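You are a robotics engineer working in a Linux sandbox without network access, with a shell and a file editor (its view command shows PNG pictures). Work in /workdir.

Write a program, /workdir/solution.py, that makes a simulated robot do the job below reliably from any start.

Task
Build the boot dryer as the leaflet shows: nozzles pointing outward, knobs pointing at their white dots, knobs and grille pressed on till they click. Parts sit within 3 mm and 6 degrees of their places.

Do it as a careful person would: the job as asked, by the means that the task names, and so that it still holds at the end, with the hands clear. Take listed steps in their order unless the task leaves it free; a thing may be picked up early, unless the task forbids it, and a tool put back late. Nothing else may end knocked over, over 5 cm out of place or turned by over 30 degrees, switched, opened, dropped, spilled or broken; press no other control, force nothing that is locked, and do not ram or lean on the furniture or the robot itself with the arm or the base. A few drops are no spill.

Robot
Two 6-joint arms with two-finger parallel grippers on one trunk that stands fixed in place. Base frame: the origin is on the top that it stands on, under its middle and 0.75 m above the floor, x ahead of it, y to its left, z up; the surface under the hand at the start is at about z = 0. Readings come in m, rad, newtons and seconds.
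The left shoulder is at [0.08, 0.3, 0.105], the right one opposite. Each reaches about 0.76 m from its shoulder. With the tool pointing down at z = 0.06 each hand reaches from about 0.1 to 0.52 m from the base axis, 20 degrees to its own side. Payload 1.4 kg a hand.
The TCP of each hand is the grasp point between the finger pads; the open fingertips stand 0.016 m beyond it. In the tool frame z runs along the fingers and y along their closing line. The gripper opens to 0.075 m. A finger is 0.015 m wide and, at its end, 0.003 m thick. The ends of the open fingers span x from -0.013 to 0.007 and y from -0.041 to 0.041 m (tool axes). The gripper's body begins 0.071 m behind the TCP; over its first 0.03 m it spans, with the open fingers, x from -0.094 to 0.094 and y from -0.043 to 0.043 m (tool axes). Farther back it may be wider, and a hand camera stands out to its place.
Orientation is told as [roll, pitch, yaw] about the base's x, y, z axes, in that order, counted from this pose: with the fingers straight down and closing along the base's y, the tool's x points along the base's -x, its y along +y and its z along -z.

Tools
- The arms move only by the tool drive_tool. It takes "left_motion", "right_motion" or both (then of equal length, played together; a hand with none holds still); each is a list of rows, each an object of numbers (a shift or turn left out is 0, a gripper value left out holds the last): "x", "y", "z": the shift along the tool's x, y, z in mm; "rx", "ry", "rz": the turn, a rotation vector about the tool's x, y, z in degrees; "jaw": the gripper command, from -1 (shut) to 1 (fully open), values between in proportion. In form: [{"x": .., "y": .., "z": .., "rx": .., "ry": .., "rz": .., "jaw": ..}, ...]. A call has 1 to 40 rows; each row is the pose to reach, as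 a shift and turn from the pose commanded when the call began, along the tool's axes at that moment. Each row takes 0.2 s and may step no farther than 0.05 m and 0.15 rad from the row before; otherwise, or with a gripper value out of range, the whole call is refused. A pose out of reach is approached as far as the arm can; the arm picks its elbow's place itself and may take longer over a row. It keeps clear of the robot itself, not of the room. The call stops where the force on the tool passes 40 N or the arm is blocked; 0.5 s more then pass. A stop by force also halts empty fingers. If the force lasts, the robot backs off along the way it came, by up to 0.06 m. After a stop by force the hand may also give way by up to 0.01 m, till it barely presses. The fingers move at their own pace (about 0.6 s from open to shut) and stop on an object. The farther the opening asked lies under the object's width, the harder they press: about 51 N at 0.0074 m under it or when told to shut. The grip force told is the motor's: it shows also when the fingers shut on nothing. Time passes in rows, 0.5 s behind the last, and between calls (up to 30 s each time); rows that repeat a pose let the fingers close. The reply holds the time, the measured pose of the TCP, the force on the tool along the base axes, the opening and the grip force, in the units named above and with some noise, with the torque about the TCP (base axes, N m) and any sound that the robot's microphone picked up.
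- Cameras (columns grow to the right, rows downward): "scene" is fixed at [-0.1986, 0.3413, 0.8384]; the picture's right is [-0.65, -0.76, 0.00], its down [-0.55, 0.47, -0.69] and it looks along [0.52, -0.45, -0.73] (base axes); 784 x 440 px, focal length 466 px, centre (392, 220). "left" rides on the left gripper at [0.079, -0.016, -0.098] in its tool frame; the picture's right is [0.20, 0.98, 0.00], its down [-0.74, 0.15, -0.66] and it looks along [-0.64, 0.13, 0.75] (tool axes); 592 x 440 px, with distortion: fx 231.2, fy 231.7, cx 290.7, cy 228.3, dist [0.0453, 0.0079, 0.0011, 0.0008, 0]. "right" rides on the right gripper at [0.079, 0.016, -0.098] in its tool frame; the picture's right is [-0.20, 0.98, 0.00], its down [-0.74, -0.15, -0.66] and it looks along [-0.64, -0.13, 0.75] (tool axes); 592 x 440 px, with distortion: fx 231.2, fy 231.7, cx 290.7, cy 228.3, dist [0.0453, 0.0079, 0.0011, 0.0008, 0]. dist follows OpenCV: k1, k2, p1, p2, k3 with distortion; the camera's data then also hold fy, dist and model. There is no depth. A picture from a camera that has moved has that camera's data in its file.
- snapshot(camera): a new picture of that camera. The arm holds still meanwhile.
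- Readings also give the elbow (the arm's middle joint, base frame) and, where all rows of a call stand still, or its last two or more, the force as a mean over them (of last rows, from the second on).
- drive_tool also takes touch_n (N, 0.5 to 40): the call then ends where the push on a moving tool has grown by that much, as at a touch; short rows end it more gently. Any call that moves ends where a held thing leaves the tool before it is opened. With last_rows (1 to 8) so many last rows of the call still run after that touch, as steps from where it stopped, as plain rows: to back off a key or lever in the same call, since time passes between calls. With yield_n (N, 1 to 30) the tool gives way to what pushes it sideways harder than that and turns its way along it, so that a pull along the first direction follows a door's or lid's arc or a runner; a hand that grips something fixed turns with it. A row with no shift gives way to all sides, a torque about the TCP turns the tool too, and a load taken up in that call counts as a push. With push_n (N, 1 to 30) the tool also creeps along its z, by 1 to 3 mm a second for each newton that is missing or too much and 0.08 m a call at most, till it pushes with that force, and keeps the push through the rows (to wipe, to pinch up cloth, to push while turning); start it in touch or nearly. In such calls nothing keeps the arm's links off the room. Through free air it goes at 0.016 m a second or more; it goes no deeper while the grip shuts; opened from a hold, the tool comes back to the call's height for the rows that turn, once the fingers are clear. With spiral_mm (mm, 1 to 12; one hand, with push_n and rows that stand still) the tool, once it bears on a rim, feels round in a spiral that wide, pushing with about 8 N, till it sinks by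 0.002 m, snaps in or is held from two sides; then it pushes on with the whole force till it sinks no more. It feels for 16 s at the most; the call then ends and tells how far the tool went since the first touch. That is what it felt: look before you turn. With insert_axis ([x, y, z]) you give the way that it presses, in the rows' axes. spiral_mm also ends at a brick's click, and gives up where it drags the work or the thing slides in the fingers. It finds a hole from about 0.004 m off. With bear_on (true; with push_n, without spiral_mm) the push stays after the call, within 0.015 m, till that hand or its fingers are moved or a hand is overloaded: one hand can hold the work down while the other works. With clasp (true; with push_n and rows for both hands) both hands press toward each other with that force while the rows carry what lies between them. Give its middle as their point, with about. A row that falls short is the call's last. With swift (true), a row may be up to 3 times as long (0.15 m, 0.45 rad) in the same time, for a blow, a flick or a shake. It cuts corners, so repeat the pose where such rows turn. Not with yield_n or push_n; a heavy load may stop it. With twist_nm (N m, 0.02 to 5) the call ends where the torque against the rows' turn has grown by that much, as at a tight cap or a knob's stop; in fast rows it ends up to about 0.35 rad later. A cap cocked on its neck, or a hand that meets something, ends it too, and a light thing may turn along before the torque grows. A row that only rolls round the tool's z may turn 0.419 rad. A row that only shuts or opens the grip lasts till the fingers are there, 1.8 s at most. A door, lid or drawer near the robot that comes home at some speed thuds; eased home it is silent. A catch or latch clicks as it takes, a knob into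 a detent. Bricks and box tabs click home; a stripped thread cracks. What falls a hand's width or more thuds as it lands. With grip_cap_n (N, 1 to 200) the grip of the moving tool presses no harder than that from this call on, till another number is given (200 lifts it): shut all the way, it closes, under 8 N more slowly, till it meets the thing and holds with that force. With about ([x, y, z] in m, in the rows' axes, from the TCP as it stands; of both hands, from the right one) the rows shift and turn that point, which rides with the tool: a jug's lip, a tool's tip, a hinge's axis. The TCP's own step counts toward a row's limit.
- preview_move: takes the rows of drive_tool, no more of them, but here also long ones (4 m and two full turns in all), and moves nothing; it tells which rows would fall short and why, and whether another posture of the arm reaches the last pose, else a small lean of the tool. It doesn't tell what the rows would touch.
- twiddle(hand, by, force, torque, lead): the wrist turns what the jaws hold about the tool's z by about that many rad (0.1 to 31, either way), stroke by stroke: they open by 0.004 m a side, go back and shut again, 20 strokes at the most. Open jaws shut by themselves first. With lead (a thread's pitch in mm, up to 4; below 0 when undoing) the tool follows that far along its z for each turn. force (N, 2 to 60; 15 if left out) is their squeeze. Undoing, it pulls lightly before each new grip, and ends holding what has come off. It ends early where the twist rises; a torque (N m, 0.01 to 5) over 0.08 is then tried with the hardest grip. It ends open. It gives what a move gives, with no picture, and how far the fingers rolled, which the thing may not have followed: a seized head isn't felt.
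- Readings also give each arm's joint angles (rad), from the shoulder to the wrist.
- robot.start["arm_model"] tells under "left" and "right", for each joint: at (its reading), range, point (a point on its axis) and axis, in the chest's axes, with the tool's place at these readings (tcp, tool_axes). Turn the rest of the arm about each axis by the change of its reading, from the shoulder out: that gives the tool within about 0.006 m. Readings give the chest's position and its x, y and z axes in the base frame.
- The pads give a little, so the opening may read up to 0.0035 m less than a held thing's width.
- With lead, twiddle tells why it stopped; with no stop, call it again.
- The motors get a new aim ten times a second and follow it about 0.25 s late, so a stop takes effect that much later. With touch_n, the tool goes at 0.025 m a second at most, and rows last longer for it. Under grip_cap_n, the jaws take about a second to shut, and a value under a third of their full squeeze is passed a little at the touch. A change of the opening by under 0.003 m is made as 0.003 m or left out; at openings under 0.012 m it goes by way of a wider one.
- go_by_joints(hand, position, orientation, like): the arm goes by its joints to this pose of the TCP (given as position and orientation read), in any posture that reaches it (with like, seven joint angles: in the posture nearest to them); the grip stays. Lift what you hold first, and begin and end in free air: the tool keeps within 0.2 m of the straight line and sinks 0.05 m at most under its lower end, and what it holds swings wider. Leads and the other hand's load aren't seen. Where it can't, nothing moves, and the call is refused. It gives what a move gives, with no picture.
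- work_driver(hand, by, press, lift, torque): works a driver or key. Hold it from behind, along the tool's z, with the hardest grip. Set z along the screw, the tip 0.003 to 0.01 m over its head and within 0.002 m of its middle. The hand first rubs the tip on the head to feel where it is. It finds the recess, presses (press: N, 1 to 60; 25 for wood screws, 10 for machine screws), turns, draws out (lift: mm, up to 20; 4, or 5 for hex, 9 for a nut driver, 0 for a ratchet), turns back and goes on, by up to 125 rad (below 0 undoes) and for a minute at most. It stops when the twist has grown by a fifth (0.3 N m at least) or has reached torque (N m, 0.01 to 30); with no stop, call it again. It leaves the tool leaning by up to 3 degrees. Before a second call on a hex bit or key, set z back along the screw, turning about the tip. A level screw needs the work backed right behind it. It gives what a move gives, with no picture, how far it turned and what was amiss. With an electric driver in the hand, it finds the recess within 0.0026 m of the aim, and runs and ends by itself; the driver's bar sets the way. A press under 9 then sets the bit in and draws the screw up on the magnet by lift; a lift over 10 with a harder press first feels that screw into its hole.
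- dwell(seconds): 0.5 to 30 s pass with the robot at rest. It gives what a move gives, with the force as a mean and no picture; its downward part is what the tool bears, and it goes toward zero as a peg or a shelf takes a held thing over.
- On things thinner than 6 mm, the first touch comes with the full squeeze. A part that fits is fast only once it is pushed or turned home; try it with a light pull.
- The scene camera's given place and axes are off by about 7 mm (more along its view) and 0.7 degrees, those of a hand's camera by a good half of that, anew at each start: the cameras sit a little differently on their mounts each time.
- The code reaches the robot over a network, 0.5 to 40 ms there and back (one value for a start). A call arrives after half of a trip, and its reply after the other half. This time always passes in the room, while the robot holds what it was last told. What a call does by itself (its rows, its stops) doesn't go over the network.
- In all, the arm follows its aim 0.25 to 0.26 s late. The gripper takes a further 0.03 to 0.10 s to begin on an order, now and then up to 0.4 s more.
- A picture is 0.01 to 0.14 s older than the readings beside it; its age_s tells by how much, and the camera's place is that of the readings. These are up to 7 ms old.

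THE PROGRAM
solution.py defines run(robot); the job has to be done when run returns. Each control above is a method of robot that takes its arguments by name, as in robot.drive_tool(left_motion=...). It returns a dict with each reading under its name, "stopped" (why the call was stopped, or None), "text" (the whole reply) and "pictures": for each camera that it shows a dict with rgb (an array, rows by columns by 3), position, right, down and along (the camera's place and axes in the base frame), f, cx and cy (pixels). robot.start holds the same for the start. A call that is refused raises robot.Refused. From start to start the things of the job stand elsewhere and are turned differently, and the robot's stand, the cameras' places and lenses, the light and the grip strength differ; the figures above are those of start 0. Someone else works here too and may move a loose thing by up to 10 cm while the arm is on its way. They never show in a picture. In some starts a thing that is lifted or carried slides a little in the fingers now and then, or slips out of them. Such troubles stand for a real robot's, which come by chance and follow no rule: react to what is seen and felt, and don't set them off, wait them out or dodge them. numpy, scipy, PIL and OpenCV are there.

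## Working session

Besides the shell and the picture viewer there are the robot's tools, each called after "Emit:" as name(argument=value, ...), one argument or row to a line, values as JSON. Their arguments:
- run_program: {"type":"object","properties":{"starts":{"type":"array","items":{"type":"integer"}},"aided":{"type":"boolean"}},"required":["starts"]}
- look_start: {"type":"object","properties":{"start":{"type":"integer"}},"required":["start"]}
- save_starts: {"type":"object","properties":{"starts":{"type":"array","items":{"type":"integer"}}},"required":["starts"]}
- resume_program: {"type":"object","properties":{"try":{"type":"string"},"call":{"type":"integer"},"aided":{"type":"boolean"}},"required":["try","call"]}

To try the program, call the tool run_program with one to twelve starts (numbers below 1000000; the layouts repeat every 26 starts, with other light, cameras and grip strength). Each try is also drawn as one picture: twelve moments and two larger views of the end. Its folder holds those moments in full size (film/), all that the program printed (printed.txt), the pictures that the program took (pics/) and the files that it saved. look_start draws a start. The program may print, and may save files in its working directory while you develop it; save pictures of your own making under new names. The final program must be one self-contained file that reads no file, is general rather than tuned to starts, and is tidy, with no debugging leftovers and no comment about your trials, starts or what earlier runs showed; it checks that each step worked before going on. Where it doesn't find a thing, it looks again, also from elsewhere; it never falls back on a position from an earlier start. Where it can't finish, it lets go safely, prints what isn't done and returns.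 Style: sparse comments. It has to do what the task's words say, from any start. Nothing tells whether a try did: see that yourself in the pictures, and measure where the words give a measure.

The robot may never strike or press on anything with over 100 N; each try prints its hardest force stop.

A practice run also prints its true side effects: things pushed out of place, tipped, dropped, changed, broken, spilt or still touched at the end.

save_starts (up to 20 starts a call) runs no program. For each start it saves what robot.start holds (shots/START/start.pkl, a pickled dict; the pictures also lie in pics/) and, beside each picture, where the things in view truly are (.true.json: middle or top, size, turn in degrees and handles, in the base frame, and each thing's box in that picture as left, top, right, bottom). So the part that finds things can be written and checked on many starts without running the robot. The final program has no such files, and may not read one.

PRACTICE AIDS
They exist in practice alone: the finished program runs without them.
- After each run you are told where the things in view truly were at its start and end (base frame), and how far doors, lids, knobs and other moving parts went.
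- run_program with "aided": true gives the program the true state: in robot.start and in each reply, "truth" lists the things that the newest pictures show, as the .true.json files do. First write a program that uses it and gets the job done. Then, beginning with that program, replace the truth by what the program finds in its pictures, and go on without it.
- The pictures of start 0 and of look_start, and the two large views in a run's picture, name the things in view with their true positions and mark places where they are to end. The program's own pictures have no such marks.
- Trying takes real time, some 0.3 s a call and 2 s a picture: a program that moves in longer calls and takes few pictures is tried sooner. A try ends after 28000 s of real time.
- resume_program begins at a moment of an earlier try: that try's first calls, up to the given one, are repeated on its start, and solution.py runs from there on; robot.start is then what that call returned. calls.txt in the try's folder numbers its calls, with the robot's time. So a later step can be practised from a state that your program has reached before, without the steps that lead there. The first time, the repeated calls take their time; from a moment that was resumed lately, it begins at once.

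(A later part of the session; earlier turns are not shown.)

```bash
cd /workdir; cat src/50_space.py src/60_parts.py src/65_scene.py
```

```text
# ---------------------------------------------------------------- free space

def finger_balls(gap):
    """Balls (x, y, z, radius) that fill the fingers, in the tool frame."""
    balls = []
    for z in (14, 7, -2, -14, -29, -46, -62):
        r = min(1.7 + 0.145 * (16 - z), 11)
        near, far = 7.3 - 0.05 * z - r, max(1.02 * z - 18, -68) + r
        for x in np.linspace(near, far, 2 + int((near - far) / (2 * r + 6))):
            balls += [(x, side * (gap / MM / 2 + r), z, r) for side in (1, -1)]
    return np.array(balls) * MM


def hand_balls(hand, gap):
    y = MOUNT[hand][1, 3] / MM
    palm = [(x, k, -90, 20) for x in (-8, -42, -76) for k in (-30, 0, 30)]
    camera = [(82, y, -101, 21), (56, y, -112, 12), (32, y, -118, 14)]
    return np.r_[finger_balls(gap), np.array(palm + camera + [(-44, 0, -130, 38)]) * MM]


ARM_BALLS = {1: [(0, 0, 130, 45), (0, 0, 200, 45)],
             2: [(0, 0, 0, 52), (-55, 0, 20, 48), (-60, 0, 80, 42), (-60, 0, 135, 40), (-60, 0, 190, 40)],
             3: [(0, 0, 0, 54), (-58, 0, 66, 46)], 4: [(0, 0, 0, 40)]}
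TABLE = slab([-2, -2, -1], [2, 2, 0])
STAND = [post(0 * Z, 0.036 * Z, 0.037), post([0.02, 0, 0.05], [-0.25, 0, 0.75], 0.012)]
for y in (0.3, -0.3):
    STAND += [slab([0.038, y - 0.09, 0], [0.082, y + 0.09, 0.043]), post([0.063, y, 0], [0.063, y, 0.123], 0.044)]
KEEP_OFF = 0.017


class Space:
    """The room that one arm has among a set of blocks, with its jaws at a gap and perhaps holding points."""

    def __init__(self, calibration, hand, blocks, gap, held=np.zeros((0, 3)), keep_off=KEEP_OFF):
        self.calibration, self.hand, self.blocks, self.keep_off = calibration, hand, blocks, keep_off
        self.tool_balls = np.r_[hand_balls(hand, gap), np.c_[held, np.zeros(len(held))]]

    def balls(self, frames):
        groups = [(frames[k], np.array(balls) * MM) for k, balls in ARM_BALLS.items()] + [(frames[-1], self.tool_balls)]
        return (np.concatenate([apply(T, balls[:, :3]) for T, balls in groups], -2),
                np.concatenate([balls[:, 3] for _, balls in groups]))

    def clearance(self, q):
        """Room to the blocks, and to where the robot, going by its readings, stops short of its stand or arm."""
        centres, radii = self.balls(self.calibration.frames(self.hand, q))
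        room = (distance(self.blocks, centres) - radii).min(-1)
        centres, _ = self.balls(chain(SHOULDER[self.hand], q))
        stand = (distance(STAND, centres[..., 2:, :], 0.1) - radii[2:]).min(-1)
        bulky = centres[..., np.isin(radii, (0.020, 0.021)), None, :]
        own = (norm(bulky - centres[..., None, :7, :]) - radii[:7] - 0.015).min((-1, -2))
        return np.minimum(room, np.minimum(stand, own) - self.keep_off)

    def route(self, start, goal):
        """Postures from start to goal with free straight joint moves between them."""
        ends = np.array([start, goal])
        tools, rooms = self.calibration.tool(self.hand, ends), self.clearance(ends)
        lifted = self.calibration.joints(self.hand, shift(np.linspace(0, 0.2, 9)[:, None, None] * Z) @ tools)
        lifted = in_range(self.hand, np.where(np.isnan(lifted), ends, lifted), 0.05)
        rng = np.random.default_rng(0)

        def free(q):
            away = norm(self.calibration.tool(self.hand, q)[:, None, :3, 3] - tools[:, :3, 3])
            return self.clearance(q) > np.minimum(margin, (rooms - 0.002 + 0.1 * away).min(1))

        for margin, count in ((0.018, 0), (0.018, 100), (0.014, 250), (0.008, 400)):
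            a, b = (lifted[rng.integers(0, 9, 5 * count), k] for k in (0, 1))
            vias = a + (b - a) * rng.uniform(-0.3, 1.3, (len(a), 1)).clip(0, 1)
            vias += rng.normal([0, -0.2, 0, -0.1, 0, 0], [0.3, 0.4, 0.4, 0.4, 0.4, 0.5], a.shape) * rng.random((len(a), 1))
            vias = np.r_[lifted[1:].reshape(-1, 6), vias[joint_room(self.hand, vias) > 0.04]]
            path = shortest_way(np.r_[ends, vias[free(vias)][:count]], free)
            if path is not None:
                return path
        raise Failed('there is no free path')


def shortest_way(nodes, free):
    """The nodes on the way from the first to the second, testing only the links that would be used."""
    cost = norm((nodes[:, None] - nodes) * [1, 1, 0.8, 0.5, 0.4, 0.25]) + 0.05
    checked = set()
    for _ in range(4 * len(nodes)):
        before = dijkstra(cost, indices=1, return_predecessors=True)[1]
        if before[0] < 0:
            break
        path = [0]
        while path[-1] != 1:
            path.append(before[path[-1]])
        links = set(zip(path, path[1:]))
        for a, b in links - checked:
            if free(densify(nodes[[a, b]], 0.03)).all():
                checked.add((a, b))
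            else:
                cost[a, b] = cost[b, a] = np.inf
        if links <= checked:
            return nodes[path[1:]]
    return None


# ---------------------------------------------------------------- the parts and the leaflet's steps

AZIMUTHS, TILTS = np.meshgrid(np.arange(36) * 10 * DEG, np.arange(-29, 31) * 6 * DEG, indexing='ij')


class Hold:
    """The grips, by azimuth and tilt, that pinch a part across a width at a height (mm) on its axis.

    Flat faces take the azimuth `facing` or its opposite, within a tolerance (degrees).
    """

    def __init__(self, shape, width, height, facing=0, tolerance=90):
        self.width, self.point = width * MM, height * MM * Z
        top = shape.corners[:, 2].max()
        self.opening = min(OPEN, self.width + 0.026)
        self.parting = OPEN if top > 0.06 else min(OPEN, self.width + 0.014)
        self.pad = (0.012 if height < 20 else 0.008) * Z
        self.grips = pointing(np.tile(self.point, AZIMUTHS.shape + (1,)), AZIMUTHS, TILTS) @ shift(-self.pad)
        balls = hand_balls('left', self.width)
        room = distance(shape.blocks, apply(self.grips, balls[:, :3])) - balls[:, 3]
        self.allowed = (room > np.where(balls[:, 2] < -0.07, 0.013, -0.002)).all(-1)
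        self.standing = (apply(self.grips, balls[:, :3])[..., 2] - balls[:, 3]).min(-1) > 0.001
        self.depth = top - self.point[2] + 0.012
        askew = np.abs(wrap(AZIMUTHS - facing * DEG, np.pi))
        self.allowed &= askew < (tolerance + 1) * DEG
        self.cost = 0.008 * np.abs(TILTS - 12 * DEG) + (0.02 * askew if tolerance < 90 else 0)


class Kind:
    """turns tells how many yaws of the part look alike; push is the force that sends it home."""

    def __init__(self, name, shape, colour, turns, push, *holds, swivels=False):
        self.name, self.shape, self.colour, self.turns, self.push = name, shape, colour, turns, push
        self.holds, self.swivels = [Hold(shape, *hold) for hold in holds], swivels
        self.rests = [np.eye(4)]
        self.inside, around = shape.probes(0.72), shape.probes(1, 0.016)
        self.around = around[distance(shape.blocks, around) > 0.012]

    def yaws(self, rest):
        """The headings at which the part looks different in a rest."""
        turns = self.turns if abs(rest[2, 2]) > 0.9 else 1
        return np.arange(0, 359 / turns, 15) * DEG

    def spun(self, pose):
        """A pose turned about the part's own axis, in steps through all its different looks."""
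        return pose @ turn(2, self.yaws(np.eye(4)))


BOOT_SHAPE = nozzle_shape([(3.37, 51), (11.1, 63.5), (40.05, 86.05)], 0)
SHOE_SHAPE = nozzle_shape([(3.53, 45.2), (9.3, 53.4), (34.4, 69.7)], 8.8)

CEDAR = Kind('cedar block', cedar_shape(), 'brown', 2, 6, (14, 38, 0, 0), (40, 38, 90, 30))
FILTER = Kind('filter', filter_shape(), 'green', 2, 6, (6, 19.9, 0, 0), (47.6, 8))
GRILLE = Kind('grille', grille_shape(), 'white', 36, 25, (59.6, 12))
HEAT_KNOB = Kind('heat knob', knob_shape(14.3, 13.2, 12.8), 'red', 1, 25, (28.8, 10))
TIMER_KNOB = Kind('timer knob', knob_shape(16.9, 16.1, 15.3), 'black', 1, 25, (34, 10))
CUP = Kind('drip cup', cup_shape(), 'blue', 36, 5, (60, 8))
TUBE = Kind('air tube', tube_shape(94.7, 19.1, 18.2), 'white', 36, 6, (38, 50))
EXTENSION = Kind('extension', tube_shape(72, 18.8, 18.7), 'blue', 36, 6, (38, 32))
BOOT = Kind('boot nozzle', BOOT_SHAPE, 'black', 1, 4, (38, 22), swivels=True)
SHOE = Kind('shoe nozzle', SHOE_SHAPE, 'orange', 1, 4, (38, 22), (38, 12), swivels=True)


@dataclass(eq=False)
class Part:
    kind: Kind
    pose: np.ndarray
    place: 'Place' = None

    @property
    def blocks(self):
        return self.kind.shape.blocks_at(self.pose)


@dataclass(eq=False)
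class Place:
    """Where a part belongs in the dryer's frame, and the height of its foot as it starts to go on."""
    kind: Kind
    x: float
    y: float
    seat: float
    entry: float
    yaw: float = 0.0
    below: 'Place' = None
    part: Part = None
    tries: int = 0
    done: bool = False

    def pose(self, z=None):
        return standing(self.x * MM, self.y * MM, self.yaw, (self.seat if z is None else z) * MM)


def leaflet_steps():
    left = np.pi / 2
    cups = [Place(CUP, x, y, DECK, SPIGOT_TOP) for x, y in SPIGOTS]
    tubes = [Place(TUBE, cup.x, cup.y, DECK + 14, SPIGOT_TOP, below=cup) for cup in cups]

    def on(kind, below, shoulder):
        seat = below.seat + shoulder
        return Place(kind, below.x, below.y, seat, seat + 20, np.sign(below.y) * left, below)

    extensions = [on(EXTENSION, tube, 75) for tube in tubes[:2]]
    well = Place(FILTER, WELL_X, 0, 38, 56, left)
    return [[Place(CEDAR, SLOT_X, 0, 28.5, DECK, left), well],
            [Place(GRILLE, WELL_X, 0, DECK, 58, below=well)],
            [Place(HEAT_KNOB, HEAT_X, 0, DECK, 57, left), Place(TIMER_KNOB, TIMER_X, 0, DECK, 57, left)],
            cups, tubes, extensions,
            [on(BOOT, extension, 52) for extension in extensions],
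            [on(SHOE, tube, 75) for tube in tubes[2:]]]


# ---------------------------------------------------------------- planning

PARKED = np.array([0, -0.7, 1.75, 1.15, 0, 0])
LOOK_HEIGHT = 0.13


def backed_off(tools, by, level=False):
    """Tool poses drawn back, half way between straight up and along the fingers, or else nearly level."""
    away = np.cross(Z, tools[..., :3, 1]) + 0.1 * Z if level else unit(Z - tools[..., :3, 2])
    return shift(away * np.asarray(by)[..., None]) @ tools


def overlook(tools, level=False):
    return backed_off(tools, np.maximum(1.05 * (LOOK_HEIGHT - tools[..., 2, 3]), 0.06), level)


def raised(tools, rise):
    return shift(rise * Z) @ tools


@dataclass
class Move:
    """One carry of a part: the arm, its grip, and the pose to reach, on the table or in the dryer's frame."""
    score: float
    part: Part
    hand: str
    hold: Hold
    grip: np.ndarray
    target: np.ndarray
    place: Place = None
    held: np.ndarray = None


def best_of(moves):
    return max((move for move in moves if move and move.score > 0), key=lambda move: move.score, default=None)


def merit(hold, take, give):
    """Favours room at both ends and upright fingers."""
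    least = np.minimum(take, give)
    return np.where(least > 0.002, 0.06 + least.clip(None, 0.015) + 0.2 * (take + give) - hold.cost, -1)


class Planner:
    """Knows what stands where, and chooses grips that have room both at the start and at the goal."""

    def __init__(self, calibration, arms):
        self.calibration, self.arms = calibration, arms
        self.parts, self.room, self.leaflet = [], {}, None
        self.banned = {hand: [] for hand in arms}
        self.keep_off, self.swivel = KEEP_OFF, False
        self.rng = np.random.default_rng(0)

    def blocks(self, hand, without=(), other_parked=True):
        """Everything but the table and the dryer."""
        other = next(arm for arm in self.arms.values() if arm.hand != hand)
        frames = self.calibration.frames(other.hand, PARKED if other_parked else other.q)
        centres, radii = Space(self.calibration, other.hand, [], OPEN).balls(frames)
        blocks = [slab(centre - r, centre + r, r) for centre, r in zip(centres, radii) if r > 0.01]
        return sum([part.blocks for part in self.parts if part not in without] + list(self.room.values()), blocks)

    def space(self, hand, gap, part=None, held=None):
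        """The free space of a hand that holds part at pose held in the tool frame, or nothing."""
        probes = np.zeros((0, 3)) if held is None else apply(held, part.kind.shape.probes())
        blocks = self.blocks(hand, [part], False) + DRYER.blocks_at(self.calibration.dryer) + [TABLE]
        return Space(self.calibration, hand, blocks, gap, probes)

    def rate(self, hand, hold, gap, blocks, floor, tools, wanted, lifts, level=False):
        """The least room, among blocks and to the joints' limits, as each wanted tool pose is raised or left."""
        arm, balls = self.arms[hand], hand_balls(hand, gap)
        height = (tools[..., 2, :3] @ balls[:, :3].T - balls[:, 3]).min(-1) + tools[..., 2, 3] - floor
        wanted = wanted & (height > -0.002)
        for tool in self.banned[hand]:
            wanted &= norm(((tools - tool) * [1, 1, 1, 15]).reshape(wanted.shape + (-1,))) > 0.3
        tools, score = tools[wanted], np.full(wanted.shape, -1.0)
        postures = [arm.joints(raised(tools, lift)) for lift in lifts]
        room = np.min([(joint_room(hand, q) - 0.035) / 6 for q in postures], 0)
        room[room < -0.002] = -1
        room = np.minimum(room, np.maximum(1.5 * height, 6 * height - 0.006)[wanted])
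        ways_out = [backed_off(tools, 0.025, level), backed_off(tools, 0.045, level), overlook(tools, level)]
        for away in ways_out + [raised(tools, 0.04)] * (floor == 0):
            postures.append(arm.joints(away))
            way = (self.calibration.tool(hand, postures[-1]) - tools)[:, :3, 3]
            slips_off = (np.abs((way * tools[:, :3, 1]).sum(1)) < (gap - hold.width) / 2 - 0.003) | (way[:, 2] > hold.depth)
            meant = (away - tools)[:, :3, 3]
            room[~(slips_off & ((way * meant).sum(1) > 0.4 * norm(meant) ** 2))] = -1
        space = Space(self.calibration, hand, blocks, gap, keep_off=self.keep_off)
        for q in postures:
            live = room > -0.005
            room[live] = np.minimum(room[live], space.clearance(q[live]))
        score[wanted] = room
        return score

    def rate_on_table(self, hand, hold, tools, wanted, *without):
        blocks = self.blocks(hand, without) + DRYER.blocks_at(self.calibration.dryer)
        return self.rate(hand, hold, hold.opening, blocks, 0, tools, wanted & (tools[..., 2, 2] < -0.4), [0])

    def rate_on_dryer(self, hand, hold, tools, wanted, place, *without, levels=(False, True)):
        dryer, depth = self.calibration.dryer, (place.entry - place.seat) * MM
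        blocks = self.blocks(hand, [*without, place.below and place.below.part])
        blocks += [block for block in DRYER.blocks_at(dryer)[2:] if norm((block[0] - dryer @ place.pose())[:2, 3]) > MM]
        wanted = wanted & (tools[..., 2, 0] < 0.3) & (tools[..., 2, 2] < 0.2)
        lifts = [0] if place.part else [0, depth, depth + 0.016]
        return np.max([self.rate(hand, hold, hold.parting, blocks, DECK * MM, tools, wanted, lifts, level)
                       for level in levels if place.kind.swivels or not level], 0)

    def room_at(self, move, tool, place, levels=(False, True)):
        if place:
            return self.rate_on_dryer(move.hand, move.hold, tool[None], True, place, move.part, levels=levels)[0]
        return self.rate_on_table(move.hand, move.hold, tool[None], True, move.part)[0]

    def leaves_level(self, move, tool):
        """Whether the hand had better come to and leave a seated nozzle on the level."""
        place = move.part.place
        if not place or not place.kind.swivels:
            return False
        return self.room_at(move, tool, place, [False]) < min(0.006, self.room_at(move, tool, place, [True]))

    def retarget(self, move):
        """Turns the goal to the nearest yaw that will do and has room for the grip as it really is."""
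        kind = move.part.kind
        angles = wrap(np.linspace(0, 2 * np.pi, 36 if kind.swivels else kind.turns, endpoint=False))
        tools = self.calibration.dryer @ move.target @ turn(2, angles) @ inv(move.held)
        room = self.rate_on_dryer(move.hand, move.hold, tools, True, move.place, move.part)
        if room.max() < -0.003:
            raise Failed(f'the {kind.name} has shifted too far in the fingers')
        enough = 0.001 if kind.swivels else 0.008
        move.target = move.target @ turn(2, angles[np.argmax(room.clip(None, enough) - 0.002 * np.abs(angles))])

    def rate_take(self, hand, hold, part, *without):
        """Scores of the grips on a loose part; low where the camera would not see it."""
        tools = part.pose @ hold.grips
        score = self.rate_on_table(hand, hold, tools, hold.allowed, part, *without)
        good = score > 0.003
        eyes = (np.array([overlook(tools[good]), backed_off(tools[good], 0.037)]) @ MOUNT[hand])[..., :3, 3]
        rays = between(apply(part.pose, hold.point[None]), eyes, 10)
        hidden = distance(self.blocks(hand, [part, *without]), rays).min((0, 1)) < 0.003
        score[good] = np.where(hidden, 0.003, score[good])
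        return score

    def rate_give(self, hand, hold, place):
        """Scores of the grips at a place, each for the best of the yaws that will do, and those yaws."""
        swivel = self.swivel and place.kind.swivels
        tools = self.calibration.dryer @ place.pose() @ hold.grips
        score = self.rate_on_dryer(hand, hold, tools, hold.allowed | swivel, place)
        steps = np.arange(-17, 19) if swivel else np.arange(0, 36, 36 // place.kind.turns)
        rolled = np.array([np.roll(score, -k, 0) for k in steps])
        if swivel:
            rolled = rolled.clip(None, 0.015) * (1 - np.abs(steps) / 24)[:, None, None]
        return np.where(hold.allowed, rolled.max(0), -1), steps[rolled.argmax(0)] * 10 * DEG

    def direct(self, parts, places):
        """Pairs the parts with the places; gives the easiest move of the best pairing, or None."""
        moves = {}
        for hand, hold in itertools.product(self.arms, places[0].kind.holds):
            takes = {part: self.rate_take(hand, hold, part) for part in parts}
            for place in places if any(take.max() > 0 for take in takes.values()) else ():
                give, yaws = self.rate_give(hand, hold, place)
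                for part, take in takes.items():
                    score = merit(hold, take, give)
                    k = np.unravel_index(score.argmax(), score.shape)
                    move = Move(score[k], part, hand, hold, hold.grips[k], place.pose() @ turn(2, yaws[k]), place)
                    moves[part, place] = best_of([move, moves.get((part, place))])
        orders = itertools.permutations(places + [None] * (len(parts) - len(places)))
        pairings = [list(filter(None, map(moves.get, zip(parts, order)))) for order in orders]
        return best_of(max(pairings, key=lambda pairing: sum(move.score for move in pairing)))

    def reseat(self, place):
        """The move that turns a part on its seat the farthest toward its proper yaw."""
        dryer, part, moves = self.calibration.dryer, place.part, []
        off = wrap(heading(dryer @ place.pose()) - heading(part.pose), 2 * np.pi / place.kind.turns)
        start = inv(dryer) @ standing(*(dryer @ place.pose())[:2, 3], heading(part.pose), place.seat * MM)
        for hand, hold in itertools.product(self.arms, place.kind.holds):
            score = self.rate_on_dryer(hand, hold, dryer @ start @ hold.grips, True, place, part)
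            least = np.where(hold.allowed, score, -1)
            for k in range(1, int(abs(off) / DEG / 10) + 2):
                least = np.minimum(least, np.roll(score, -k * int(np.sign(off)), 0))
                best = merit(hold, least, least)
                target = start @ turn(2, np.clip(off, -10 * k * DEG, 10 * k * DEG))
                moves.append(Move(best.max() * k, part, hand, hold, hold.grips[best == best.max()][0], target, place))
        return best_of(moves)

    def free_spots(self, part, count):
        """Upright poses on the table with room all round."""
        size = np.abs(part.kind.shape.corners[:, :2]).max()
        spots = self.rng.uniform(self.bounds[0] + [0.1, 0.07, 0.012], self.bounds[1] - [0.1, 0.07, -0.012], (4000, 3))
        blocks = self.blocks('left', [part]) + STAND + DRYER.blocks_at(self.calibration.dryer)
        spots = spots[distance(blocks, spots, 0.1) > size + 0.025][:count]
        return shift(spots * [1, 1, 0]) @ turn(2, self.rng.uniform(-np.pi, np.pi, len(spots)))

    def at_spots(self, hand, hold, score, spots, part):
        """For each spot the best of some grips that have this score elsewhere, and the room at both ends."""
        best = np.where(hold.standing, merit(hold, score, score), -1).ravel()
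        good = np.flatnonzero(best > 0)
        if not len(good) or not len(spots):
            return np.full(len(spots), -1.0), spots
        good = good[np.argsort(self.rng.uniform(0, 0.01, len(good)) - best[good])[:12]]
        grips = hold.grips.reshape(-1, 4, 4)[good]
        there = self.rate_on_table(hand, hold, spots[:, None] @ grips, True, part)
        both = np.minimum(there, score.ravel()[good]) + 0.1 * there
        return both.max(1), grips[both.argmax(1)]

    def relay(self, part, places, spots=None):
        """The best move of a part to a free spot from which it can go straight to one of the places, if any."""
        options = list(itertools.product(self.arms, part.kind.holds))
        takes = [self.rate_take(hand, hold, part) for hand, hold in options]
        if np.max(takes) < 0.002:
            return None
        spots = self.free_spots(part, 600) if spots is None else spots
        gives = [np.max([self.rate_give(hand, hold, place)[0] for place in places], 0) for hand, hold in options]
        onward = np.max([self.at_spots(*option, give, spots, part)[0] for option, give in zip(options, gives)], 0)
        spots, onward, moves = spots[onward > 0.007], onward[onward > 0.007], []
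        for (hand, hold), take in zip(options, takes) if len(spots) else ():
            score, grips = self.at_spots(hand, hold, take, spots, part)
            way = norm(spots[:, :3, 3] - part.pose[:3, 3])
            score = np.where(score > 0.002, np.minimum(score, onward) + 0.3 * (score + onward) + 0.01 * (1.5 - way), -1)
            moves.append(Move(score.max(), part, hand, hold, grips[score.argmax()], spots[score.argmax()]))
        return best_of(moves)

    def unblock(self, part, places):
        """The best move of a neighbour that keeps the fingers from a part; places are all those still open."""
        near = [other for other in self.parts
                if other is not part and not other.place and norm((other.pose - part.pose)[:3, 3]) < 0.17]
        options = list(itertools.product(self.arms, part.kind.holds))

        def room(*group):
            return max(self.rate_take(*option, part, *group).max() for option in options)

        groups = [*itertools.combinations(near, 1), *itertools.combinations(near, 2)] if room() < 0.004 else []
        for other in (other for group in groups if room(*group) > 0.004 for other in group):
            spots = self.free_spots(other, 800)
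            spots = spots[norm(spots[:, :3, 3] - part.pose[:3, 3]) > 0.18]
            move = self.relay(other, [place for place in places if place.kind is other.kind], spots)
            if move:
                return move
        return None

    def options(self, places, later):
        """Moves toward filling these places, the simplest first; None where a way is shut."""
        for place in places:
            if place.part:
                yield self.reseat(place)
        places = [place for place in places if not place.part]
        for kind in dict.fromkeys(place.kind for place in places):
            parts = [part for part in self.parts if part.kind is kind and not part.place]
            free = [place for place in places if place.kind is kind]
            if kind.swivels:
                self.swivel = False
                free = [min(free, key=lambda place: sum((self.rate_give(hand, kind.holds[0], place)[0] > 0).sum()
                                                        for hand in self.arms))]
            for self.swivel in (False, True)[:1 + kind.swivels]:
                yield self.direct(parts, free)
                yield best_of(self.relay(part, free) for part in parts)
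            self.swivel = True
            yield best_of(self.unblock(part, later) for part in parts)

    def choose(self, places, later):
        for self.keep_off in (KEEP_OFF, KEEP_OFF - 0.005, KEEP_OFF - 0.012):
            for move in filter(None, self.options(places, later)):
                return move
        return None
```

```bash
cd /workdir; cat src/70_finding.py src/80_survey.py
```

```text
# ---------------------------------------------------------------- finding things

CELL = 0.005
FLOOR = grid(np.arange(-0.1, 0.9, CELL), np.arange(-1, 0.9, CELL), [0.0])[:, :, 0]


def worth(colour):
    """What each label tells about a point being inside a thing of this colour."""
    table = np.zeros(len(LABEL), np.float32)
    table[[LABEL['wood'], LABEL[colour]]] = -2, 1
    return table


def table_bounds(views):
    """The lowest and the highest corner of the table top."""
    wood = np.any([view.lookup(view.labels, FLOOR, LABEL['unseen']) == LABEL['wood'] for view in views], 0)
    cells = FLOOR[cv2.morphologyEx(wood.astype(np.uint8), cv2.MORPH_OPEN, np.ones((7, 7))) > 0]
    if len(cells) < 2000:
        raise Failed('the table is not in sight')
    return np.percentile(cells, [0.1, 99.9], 0)


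def likeliest(views, colour, points, places, bias=0):
    """Of many places (x, y, yaw) of a big thing, the one where its points show its colour best."""
    poses = shift(places * [1, 1, 0]) @ turn(2, places[:, 2])
    points = apply(poses, points)
    score = sum(worth(colour)[view.lookup(view.labels, points, LABEL['unseen'])].mean(1) for view in views)
    return poses[np.argmax(score / len(views) + bias)]


def dryer_by_colour(view, guess, doubt):
    steps = np.linspace(-1, 1, 31) * min(3 * doubt, 0.25)
    places = grid(steps, steps, np.arange(-5, 6) * min(7 * DEG, doubt)).reshape(-1, 3)
    deck = grid(np.linspace(-110, 110, 6), np.linspace(-125, 125, 6), [DECK]).reshape(-1, 3) * MM
    bias = -0.03 * (norm(places[:, :2]) / doubt) ** 2
    return likeliest([view], 'black', deck, places + [*guess[:2, 3], heading(guess)], bias)


def find_leaflet(views, dryer):
    """The leaflet stands at the front of the bright patch behind the dryer where no wood shows."""
    x, y = dryer[:2, 3]
    places = grid(x + np.arange(0.1, 0.36, 0.008), y + np.arange(-0.25, 0.25, 0.01), np.arange(-2, 3) * 4 * DEG)
    places = places.reshape(-1, 3)
    face = apply(LEAFLET.blocks[0][0], grid([-1], np.linspace(-0.97, 0.97, 11), [-0.97, -0.8, -0.5]).reshape(-1, 3)
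                 * LEAFLET.blocks[0][1])
    pose = likeliest(views, 'white', face, places, -2 * places[:, 0])
    sights = [(view, inv(view.pose), [(DRYER, inv(view.pose) @ dryer)]) for view in views]
    return fit(LEAFLET, pose, spread_of([0.015, 0.015, 0.001], 0.003, 0.05), sights, (14, 10, 6, 4, 3))


class Evidence:
    """For each colour, how well the pictures agree that a point over the table is in an unknown thing."""

    LEVEL = 0.01

    def __init__(self, views, bounds, known):
        """known lists the shape, the pose and the colours of things that are accounted for."""
        self.low = bounds[0] + [0, 0, self.LEVEL / 2]
        axes = [np.arange(a, b, CELL) for a, b in zip(*bounds[:, :2])] + [np.arange(self.low[2], 0.1, self.LEVEL)]
        self.points = grid(*axes)
        self.votes = np.zeros((len(LABEL),) + self.points.shape[:3], np.float32)
        for view in views:
            labels = view.labels.copy()
            for shape, pose, colours in known:
                outline = np.zeros_like(labels)
                view.paint(outline, shape, inv(view.pose) @ pose, 1)
                outline = cv2.dilate(outline, np.ones((5, 5), np.uint8)) > 0
                labels[outline & np.isin(labels, [LABEL[colour] for colour in colours])] = LABEL['unseen']
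            weight = 1 / (0.5 + (norm(self.points[:, :, :1] - view.pose[:3, 3]) / 0.35) ** 2)
            seen = view.lookup(labels, self.points, LABEL['unseen'])
            for label, votes in enumerate(self.votes[:-1]):
                votes += weight * (seen == label)

    def peaks(self, kind, rests, count, blocks):
        """The best few poses for a part in any of its rests: its colour within it and free air round it."""
        total = self.votes.sum(0) + 0.3
        coloured = np.tensordot(worth(kind.colour), self.votes, 1) / total
        empty = np.minimum((4 * self.votes[LABEL['wood']] + 0.3) / total - 1, 0)
        nx, ny, nz = total.shape
        poses = [turn(2, yaw) @ rest for rest in rests for yaw in kind.yaws(rest)]
        scores = np.zeros((len(poses), nx, ny), np.float32)
        for volume, probes in ((coloured, kind.inside), (empty, kind.around)):
            volume = np.pad(volume, ((24, 24), (24, 24), (0, 0)), 'edge')
            for score, pose in zip(scores, poses):
                cells = np.rint(apply(pose, probes) / [CELL, CELL, self.LEVEL] + [24, 24, -0.5]).astype(int)
                cells = cells[(cells[:, 2] >= 0) & (cells[:, 2] < nz)]
                for i, j, k in cells:
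                    score += volume[i:i + nx, j:j + ny, k] / len(cells)
        floor, found = self.points[:, :, 0], []
        best = np.where(distance(blocks, floor) > 0.012, scores.max(0), -3)
        for _ in range(count):
            i, j = np.unravel_index(best.argmax(), best.shape)
            found.append((best[i, j], shift(floor[i, j] * [1, 1, 0]) @ poses[scores[:, i, j].argmax()]))
            best[norm(floor - floor[i, j]) < 0.035] = -3
        return found


def shown_share(view, shape, T, blockers):
    """The share of a shape's edges that nothing hides and that lie in the picture."""
    eye = inv(T)[:3, 3]
    points, _, _, shown = shape.edges(eye)
    return len(visible_edges(view, shape, T, blockers)[0]) / (1 + (~shape.hides(eye, points[shown])).sum())


def confirm(shape, poses, views, others):
    """The best of some poses, fitted to the pictures that show it largest, and the share of edges that match."""
    middle, sights = apply(poses[0], shape.middle[None]), []
    for view in sorted(views, key=lambda view: norm(middle[0] - view.pose[:3, 3]) / view.focal[0]):
        if len(sights) < 4 and view.lookup(view.free, middle, 0)[0]:
            blockers = [(other, inv(view.pose) @ there) for other, there in others]
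            if shown_share(view, shape, inv(view.pose) @ poses[0], blockers) > 0.35:
                sights.append((view, inv(view.pose), blockers))
    if not sights:
        return poses[0], 0
    trials = [[fit(shape, pose, on_table(pose, 0.004, 0.15), [sight], (6, 4, 3, 2)) for sight in sights] for pose in poses]
    fits = max(trials, key=lambda fits: sum(found.hits for found in fits))
    twist = np.average([to_twist(inv(fits[0].pose) @ found.pose) for found in fits], 0,
                       [found.hits * found.share ** 2 + 1e-6 for found in fits])
    return fits[0].pose @ from_twist(twist), np.mean(sorted(found.share for found in fits)[-2:])


def on_table(pose, position, yaw):
    """The spread of a thing that may have slid and turned on the table."""
    A = adjoint(inv(pose) @ shift(pose[:3, 3]))
    return A @ spread_of([position, position, 0.0012], 0.003, yaw) @ A.T


# ---------------------------------------------------------------- looking round

class Surveyor(Planner):
    """Moves the arms through free space and keeps the picture of the room up to date."""

    def __init__(self, robot):
        calibration = Calibration()
        super().__init__(calibration, {hand: Arm(robot, hand, calibration) for hand in SHOULDER})
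        self.robot = robot
        self.views, self.latest, self.lost_at = [], {}, None

    def go(self, arm, goal, gap=None, part=None, held=None):
        """Takes the hand through free air to a posture."""
        if np.isnan(goal).any():
            raise Failed('a pose is out of reach')
        for _ in range(2):
            if arm.adrift:
                arm.anchor()
            for via in self.space(arm.hand, max(arm.gap, gap or 0), part, held).route(arm.q, goal):
                stopped = arm.follow([via], gap=gap)
                if part:
                    self.feel(arm, part)
                if stopped or np.abs(arm.q - via).max() > 0.04:
                    arm.adrift = True
                    break
            else:
                return
        raise Failed('the arm was held up')

    def feel(self, arm, part):
        """Makes sure that a part is still between the fingers."""
        if arm.gap < 0.002:
            self.lose(part, arm.tool[:3, 3])
            raise Failed(f'the {part.kind.name} slipped out of the fingers')

    def lose(self, part, near):
        self.parts.remove(part)
        self.lost_at = near * [1, 1, 0]
        if part.place:
            part.place.part, part.place.done = None, False

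    def park(self, arm):
        if np.abs(arm.q - PARKED).max() > 0.05:
            self.go(arm, PARKED)

    def make_way(self, arm):
        for other in self.arms.values():
            if other is not arm:
                self.park(other)

    def look(self, camera):
        view = View(camera, self.robot.snapshot(camera=camera)['pictures'][camera])
        if camera in self.arms:
            arm, T = self.arms[camera], inv(self.calibration.mount(camera))
            view.q, view.way = solve_joints(SHOULDER[camera], view.read @ inv(MOUNT[camera])), arm.way.copy()
            view.paint(view.free, PALM, T, 0)
            for side, finger in FINGERS.items():
                view.paint(view.free, finger, T @ shift(side * arm.gap / 2 * Y), 0)
            view.free = cv2.erode(view.free, np.ones((7, 7) if camera in self.latest else (25, 25), np.uint8))
        view.pose = self.calibration.camera(view)[0]
        self.latest[camera] = view
        return view

    def in_the_way(self, view, *without):
        return [(part.kind.shape, inv(view.pose) @ part.pose) for part in self.parts if part not in without]

    def sight(self, view, blockers=()):
        """Fits the dryer to a picture and learns from it; tells whether it was there."""
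        calibration = self.calibration
        T, J, jitter = calibration.expect(view, calibration.dryer, True)
        spread = J @ calibration.cov @ J.T + jitter
        doubt = np.sqrt(spread.diagonal()[:3].max())
        guesses = [(T, spread)]
        if doubt > 0.012 and view.camera != 'scene':
            dark = inv(view.pose) @ dryer_by_colour(view, calibration.dryer, doubt)
            guesses = [(dark, spread_of([0.01, 0.01, 0.015], 0.04, 0.06))] + guesses * int(doubt < 0.04)
        best = max((search_fit(DRYER, view, *guess, self.rng, blockers) for guess in guesses), key=lambda f: f.hits)
        if best.share < 0.38 or best.count < 100:
            return False
        calibration.add(view, best.pose, best.information)
        view.pose = calibration.camera(view)[0]
        return True

    def lookouts(self, arm, places, yaws, tilts):
        """The postures with good room among those that point the fingers like this."""
        q = arm.joints(pointing(places, yaws, tilts))
        q = q[joint_room(arm.hand, q) > 0.06]
        return q[self.space(arm.hand, OPEN).clearance(q) > 0.024]

    def calibrate(self, arm, count=8):
        """Looks at the dryer from the postures that teach the most about the arm."""
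        calibration, n = self.calibration, 2500
        self.make_way(arm)
        seen = 0
        for attempt in range(2 * count):
            centre = calibration.dryer[:3, 3]
            places = centre + self.rng.uniform([-0.2, -0.25, 0.135], [0.06, 0.25, 0.26], (n, 3))
            toward = centre + 0.08 * X - places
            yaws = np.arctan2(toward[:, 1], toward[:, 0]) + self.rng.uniform(-0.6, 0.6, n)
            q = self.lookouts(arm, places, yaws, self.rng.uniform(0, 40 * DEG, n))
            x, y, depth = (inv(calibration.tool(arm.hand, q) @ MOUNT[arm.hand]) @ [*centre[:2], 0.05, 1]).T[:3]
            good = (np.abs(x / depth) < 0.5) & (np.abs(y / depth + 0.275) < 0.275)
            if not good.any():
                break
            gain = (depth - 2 * np.abs(x) + self.rng.normal(0, 0.03 * attempt, len(x)))[good]
            if seen:
                gain = [calibration.doubt(arm.hand, posture) for posture in q[good][:120]]
            self.go(arm, q[good][np.argmax(gain)], OPEN)
            view = self.look(arm.hand)
            if self.sight(view):
                self.views.append(view)
                self.guard_leaflet()
                seen += 1
                if seen == count:
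                    return
        if seen < count - 3:
            raise Failed('the dryer is not in sight')

    def guard_leaflet(self):
        """Until the leaflet is found, keeps clear of wherever it might stand."""
        if self.leaflet is None:
            behind = standing(self.calibration.dryer[0, 3] + 0.15, 0) @ turn(1, 20 * DEG)
            T, half, corner = slab([0, -0.6, 0], [0.3, 0.6, 0.31])
            self.room['leaflet'] = [(behind @ T, half, corner)]

    def fence(self, views):
        """Walls rise behind and to the right of the table; other things stand beyond its left edge."""
        self.bounds = (_, right, _), (back, left, _) = table_bounds(views)
        self.room['walls'] = [slab([-1, -2, 0], [2, right, 1]), slab([back, -2, 0], [2, 2, 1]),
                              slab([0.1, left + 0.03, 0], [2, 2, 0.27])]

    def prepare(self):
        self.fence([View('scene', self.robot.start['pictures']['scene'])])
        self.room['unknown'] = [slab([-1, -1, 0], [1, 1, 0.1])]
        self.guard_leaflet()
        for arm in self.arms.values():
            arm.follow([arm.q - [0, 0.25, 0, 0, 0, 0]])
        for arm in self.arms.values():
            self.park(arm)
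        for hand in ('right', 'left'):
            self.calibrate(self.arms[hand])
        self.park(self.arms['left'])
        scene = self.look('scene')
        if self.sight(scene):
            self.views.append(scene)
        for view in self.views:
            view.pose = self.calibration.camera(view)[0]
        found = find_leaflet(self.views, self.calibration.dryer)
        if found.share > 0.15:
            self.leaflet = found.pose
            self.room['leaflet'] = LEAFLET.blocks_at(found.pose)

    def coverage(self, view, pose, cells):
        """How well a camera at this pose would show each cell."""
        view = copy.copy(view)
        view.pose, eye = pose, pose[:3, 3]
        away = norm(cells - eye)
        shown = view.lookup(view.free, cells, 0) * np.clip(1.7 - away / 0.35, 0.3 * (eye[2] > 0.5), 1) * eye[2] / away
        for shape, T in [(DRYER, self.calibration.dryer)] + [(LEAFLET, self.leaflet)] * (self.leaflet is not None):
            back = inv(T)
            shown[shown > 0] *= ~shape.hides(apply(back, eye[None])[0], apply(back, cells[shown > 0]))
        return shown

    def look_round(self, count, near=None, doubtful=()):
        """Adds the pictures that show most of what the others don't: near a point, or of doubtful cells."""
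        cells = FLOOR[::4, ::4].reshape(-1, 3)
        cells = cells[((cells > self.bounds[0]) & (cells < self.bounds[1]))[:, :2].all(1) & (distance(STAND, cells) > 0.02)]
        need = np.clip(0.7 + 8 * cells[:, 0], 0.1, 1) if near is None else 0.01 + np.exp(-(norm(cells - near) / 0.15) ** 2)
        for view in self.views:
            need *= 1 - 0.7 * self.coverage(view, view.pose, cells + 0.008 * Z)
        if len(doubtful):
            cells, need = np.r_[cells, doubtful[::12]], np.r_[need, np.full(len(doubtful[::12]), need.max() / 2)]
        cells = cells + 0.008 * Z
        options, n = [], 1200
        for hand, arm in self.arms.items():
            swing = self.rng.uniform(-2.3, 2.3, n)
            places = SHOULDER[hand][:3, 3] + self.rng.uniform(0.15, 0.5, (n, 1)) * turn(2, swing)[:, :3, 0]
            places[:, 2] = self.rng.uniform(0.14, 0.26, n)
            for q in self.lookouts(arm, places, swing + self.rng.uniform(-1.5, 1.5, n), self.rng.uniform(-0.3, 0.4, n))[:120]:
                pose = self.calibration.tool(hand, q) @ self.calibration.mount(hand)
                options.append((hand, q, self.coverage(self.latest[hand], pose, cells)))
        chosen = []
        for _ in range(min(count, len(options))):
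            chosen.append(options.pop(np.argmax([shown @ need for _, _, shown in options])))
            need *= 1 - 0.7 * chosen[-1][2]
        for hand, q, _ in sorted(chosen, key=lambda option: (option[0], option[1][0])):
            try:
                self.make_way(self.arms[hand])
                self.go(self.arms[hand], q, OPEN)
            except Failed:
                continue
            self.views.append(self.look(hand))

    def missing(self):
        kinds = [place.kind for step in leaflet_steps() for place in step]
        for part in self.parts:
            kinds.remove(part.kind)
        return kinds

    def detect(self, fallen=False):
        """Adds the missing parts that the pictures show; gives the cells that they leave in doubt."""
        fixed = [(DRYER, self.calibration.dryer, ['black'])]
        blocks = DRYER.blocks_at(self.calibration.dryer) + self.room['walls']
        blocks += [(T, half + 0.016, corner) for T, half, corner in STAND]
        if self.leaflet is not None:
            fixed.append((LEAFLET, self.leaflet, ['white', 'black']))
            T, half, corner = slab([0, -0.2, 0], [0.4, 0.2, 1])
            blocks.append((self.leaflet @ T, half, corner))
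        known = fixed + [(part.kind.shape, part.pose, [part.kind.colour]) for part in self.parts]
        evidence, others = Evidence(self.views, self.bounds, known), [thing[:2] for thing in known]
        missing, offers = self.missing(), []
        for kind in dict.fromkeys(missing):
            for rest in kind.rests if fallen else kind.rests[:1]:
                for score, pose in evidence.peaks(kind, [rest], missing.count(kind) + 2, blocks):
                    if score > 0.05:
                        pose, share = confirm(kind.shape, [pose], self.views, others)
                        offers.append((score + 2 * share, Part(kind, pose)))
        for merit, part in sorted(offers, key=lambda offer: -offer[0]):
            taken = [block for other in self.parts for block in other.blocks]
            if merit > 0.9 and part.kind in self.missing() and distance(taken, apply(part.pose, part.kind.inside)).min() > 0:
                if part.kind.turns < 36 and lean(part.pose) < 0.3:
                    part.pose = confirm(part.kind.shape, part.kind.spun(part.pose), self.views, others)[0]
                self.parts.append(part)
        floor = evidence.points[:, :, 0] * [1, 1, 0]
        blocks += [block for part in self.parts for block in part.blocks]
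        return floor[(evidence.votes[LABEL['wood'], :, :, 0] < 0.1) & (distance(blocks, floor) > 0.015)]

    def search(self):
        """Looks until all parts are found, keeping the hands above any that aren't."""
        near, self.lost_at = self.lost_at, None
        self.room['unknown'] = [slab([-1, -1, 0], [1, 1, 0.1])]
        try:
            self.look_round(*((10,) if near is None else (2, near)))
            for attempt in range(5):
                doubtful = self.detect(near is not None or attempt > 2)
                if not self.missing() or attempt == 4:
                    break
                self.look_round(3, near if attempt < 1 else None, doubtful)
        finally:
            self.views = []
            del self.room['unknown']
```

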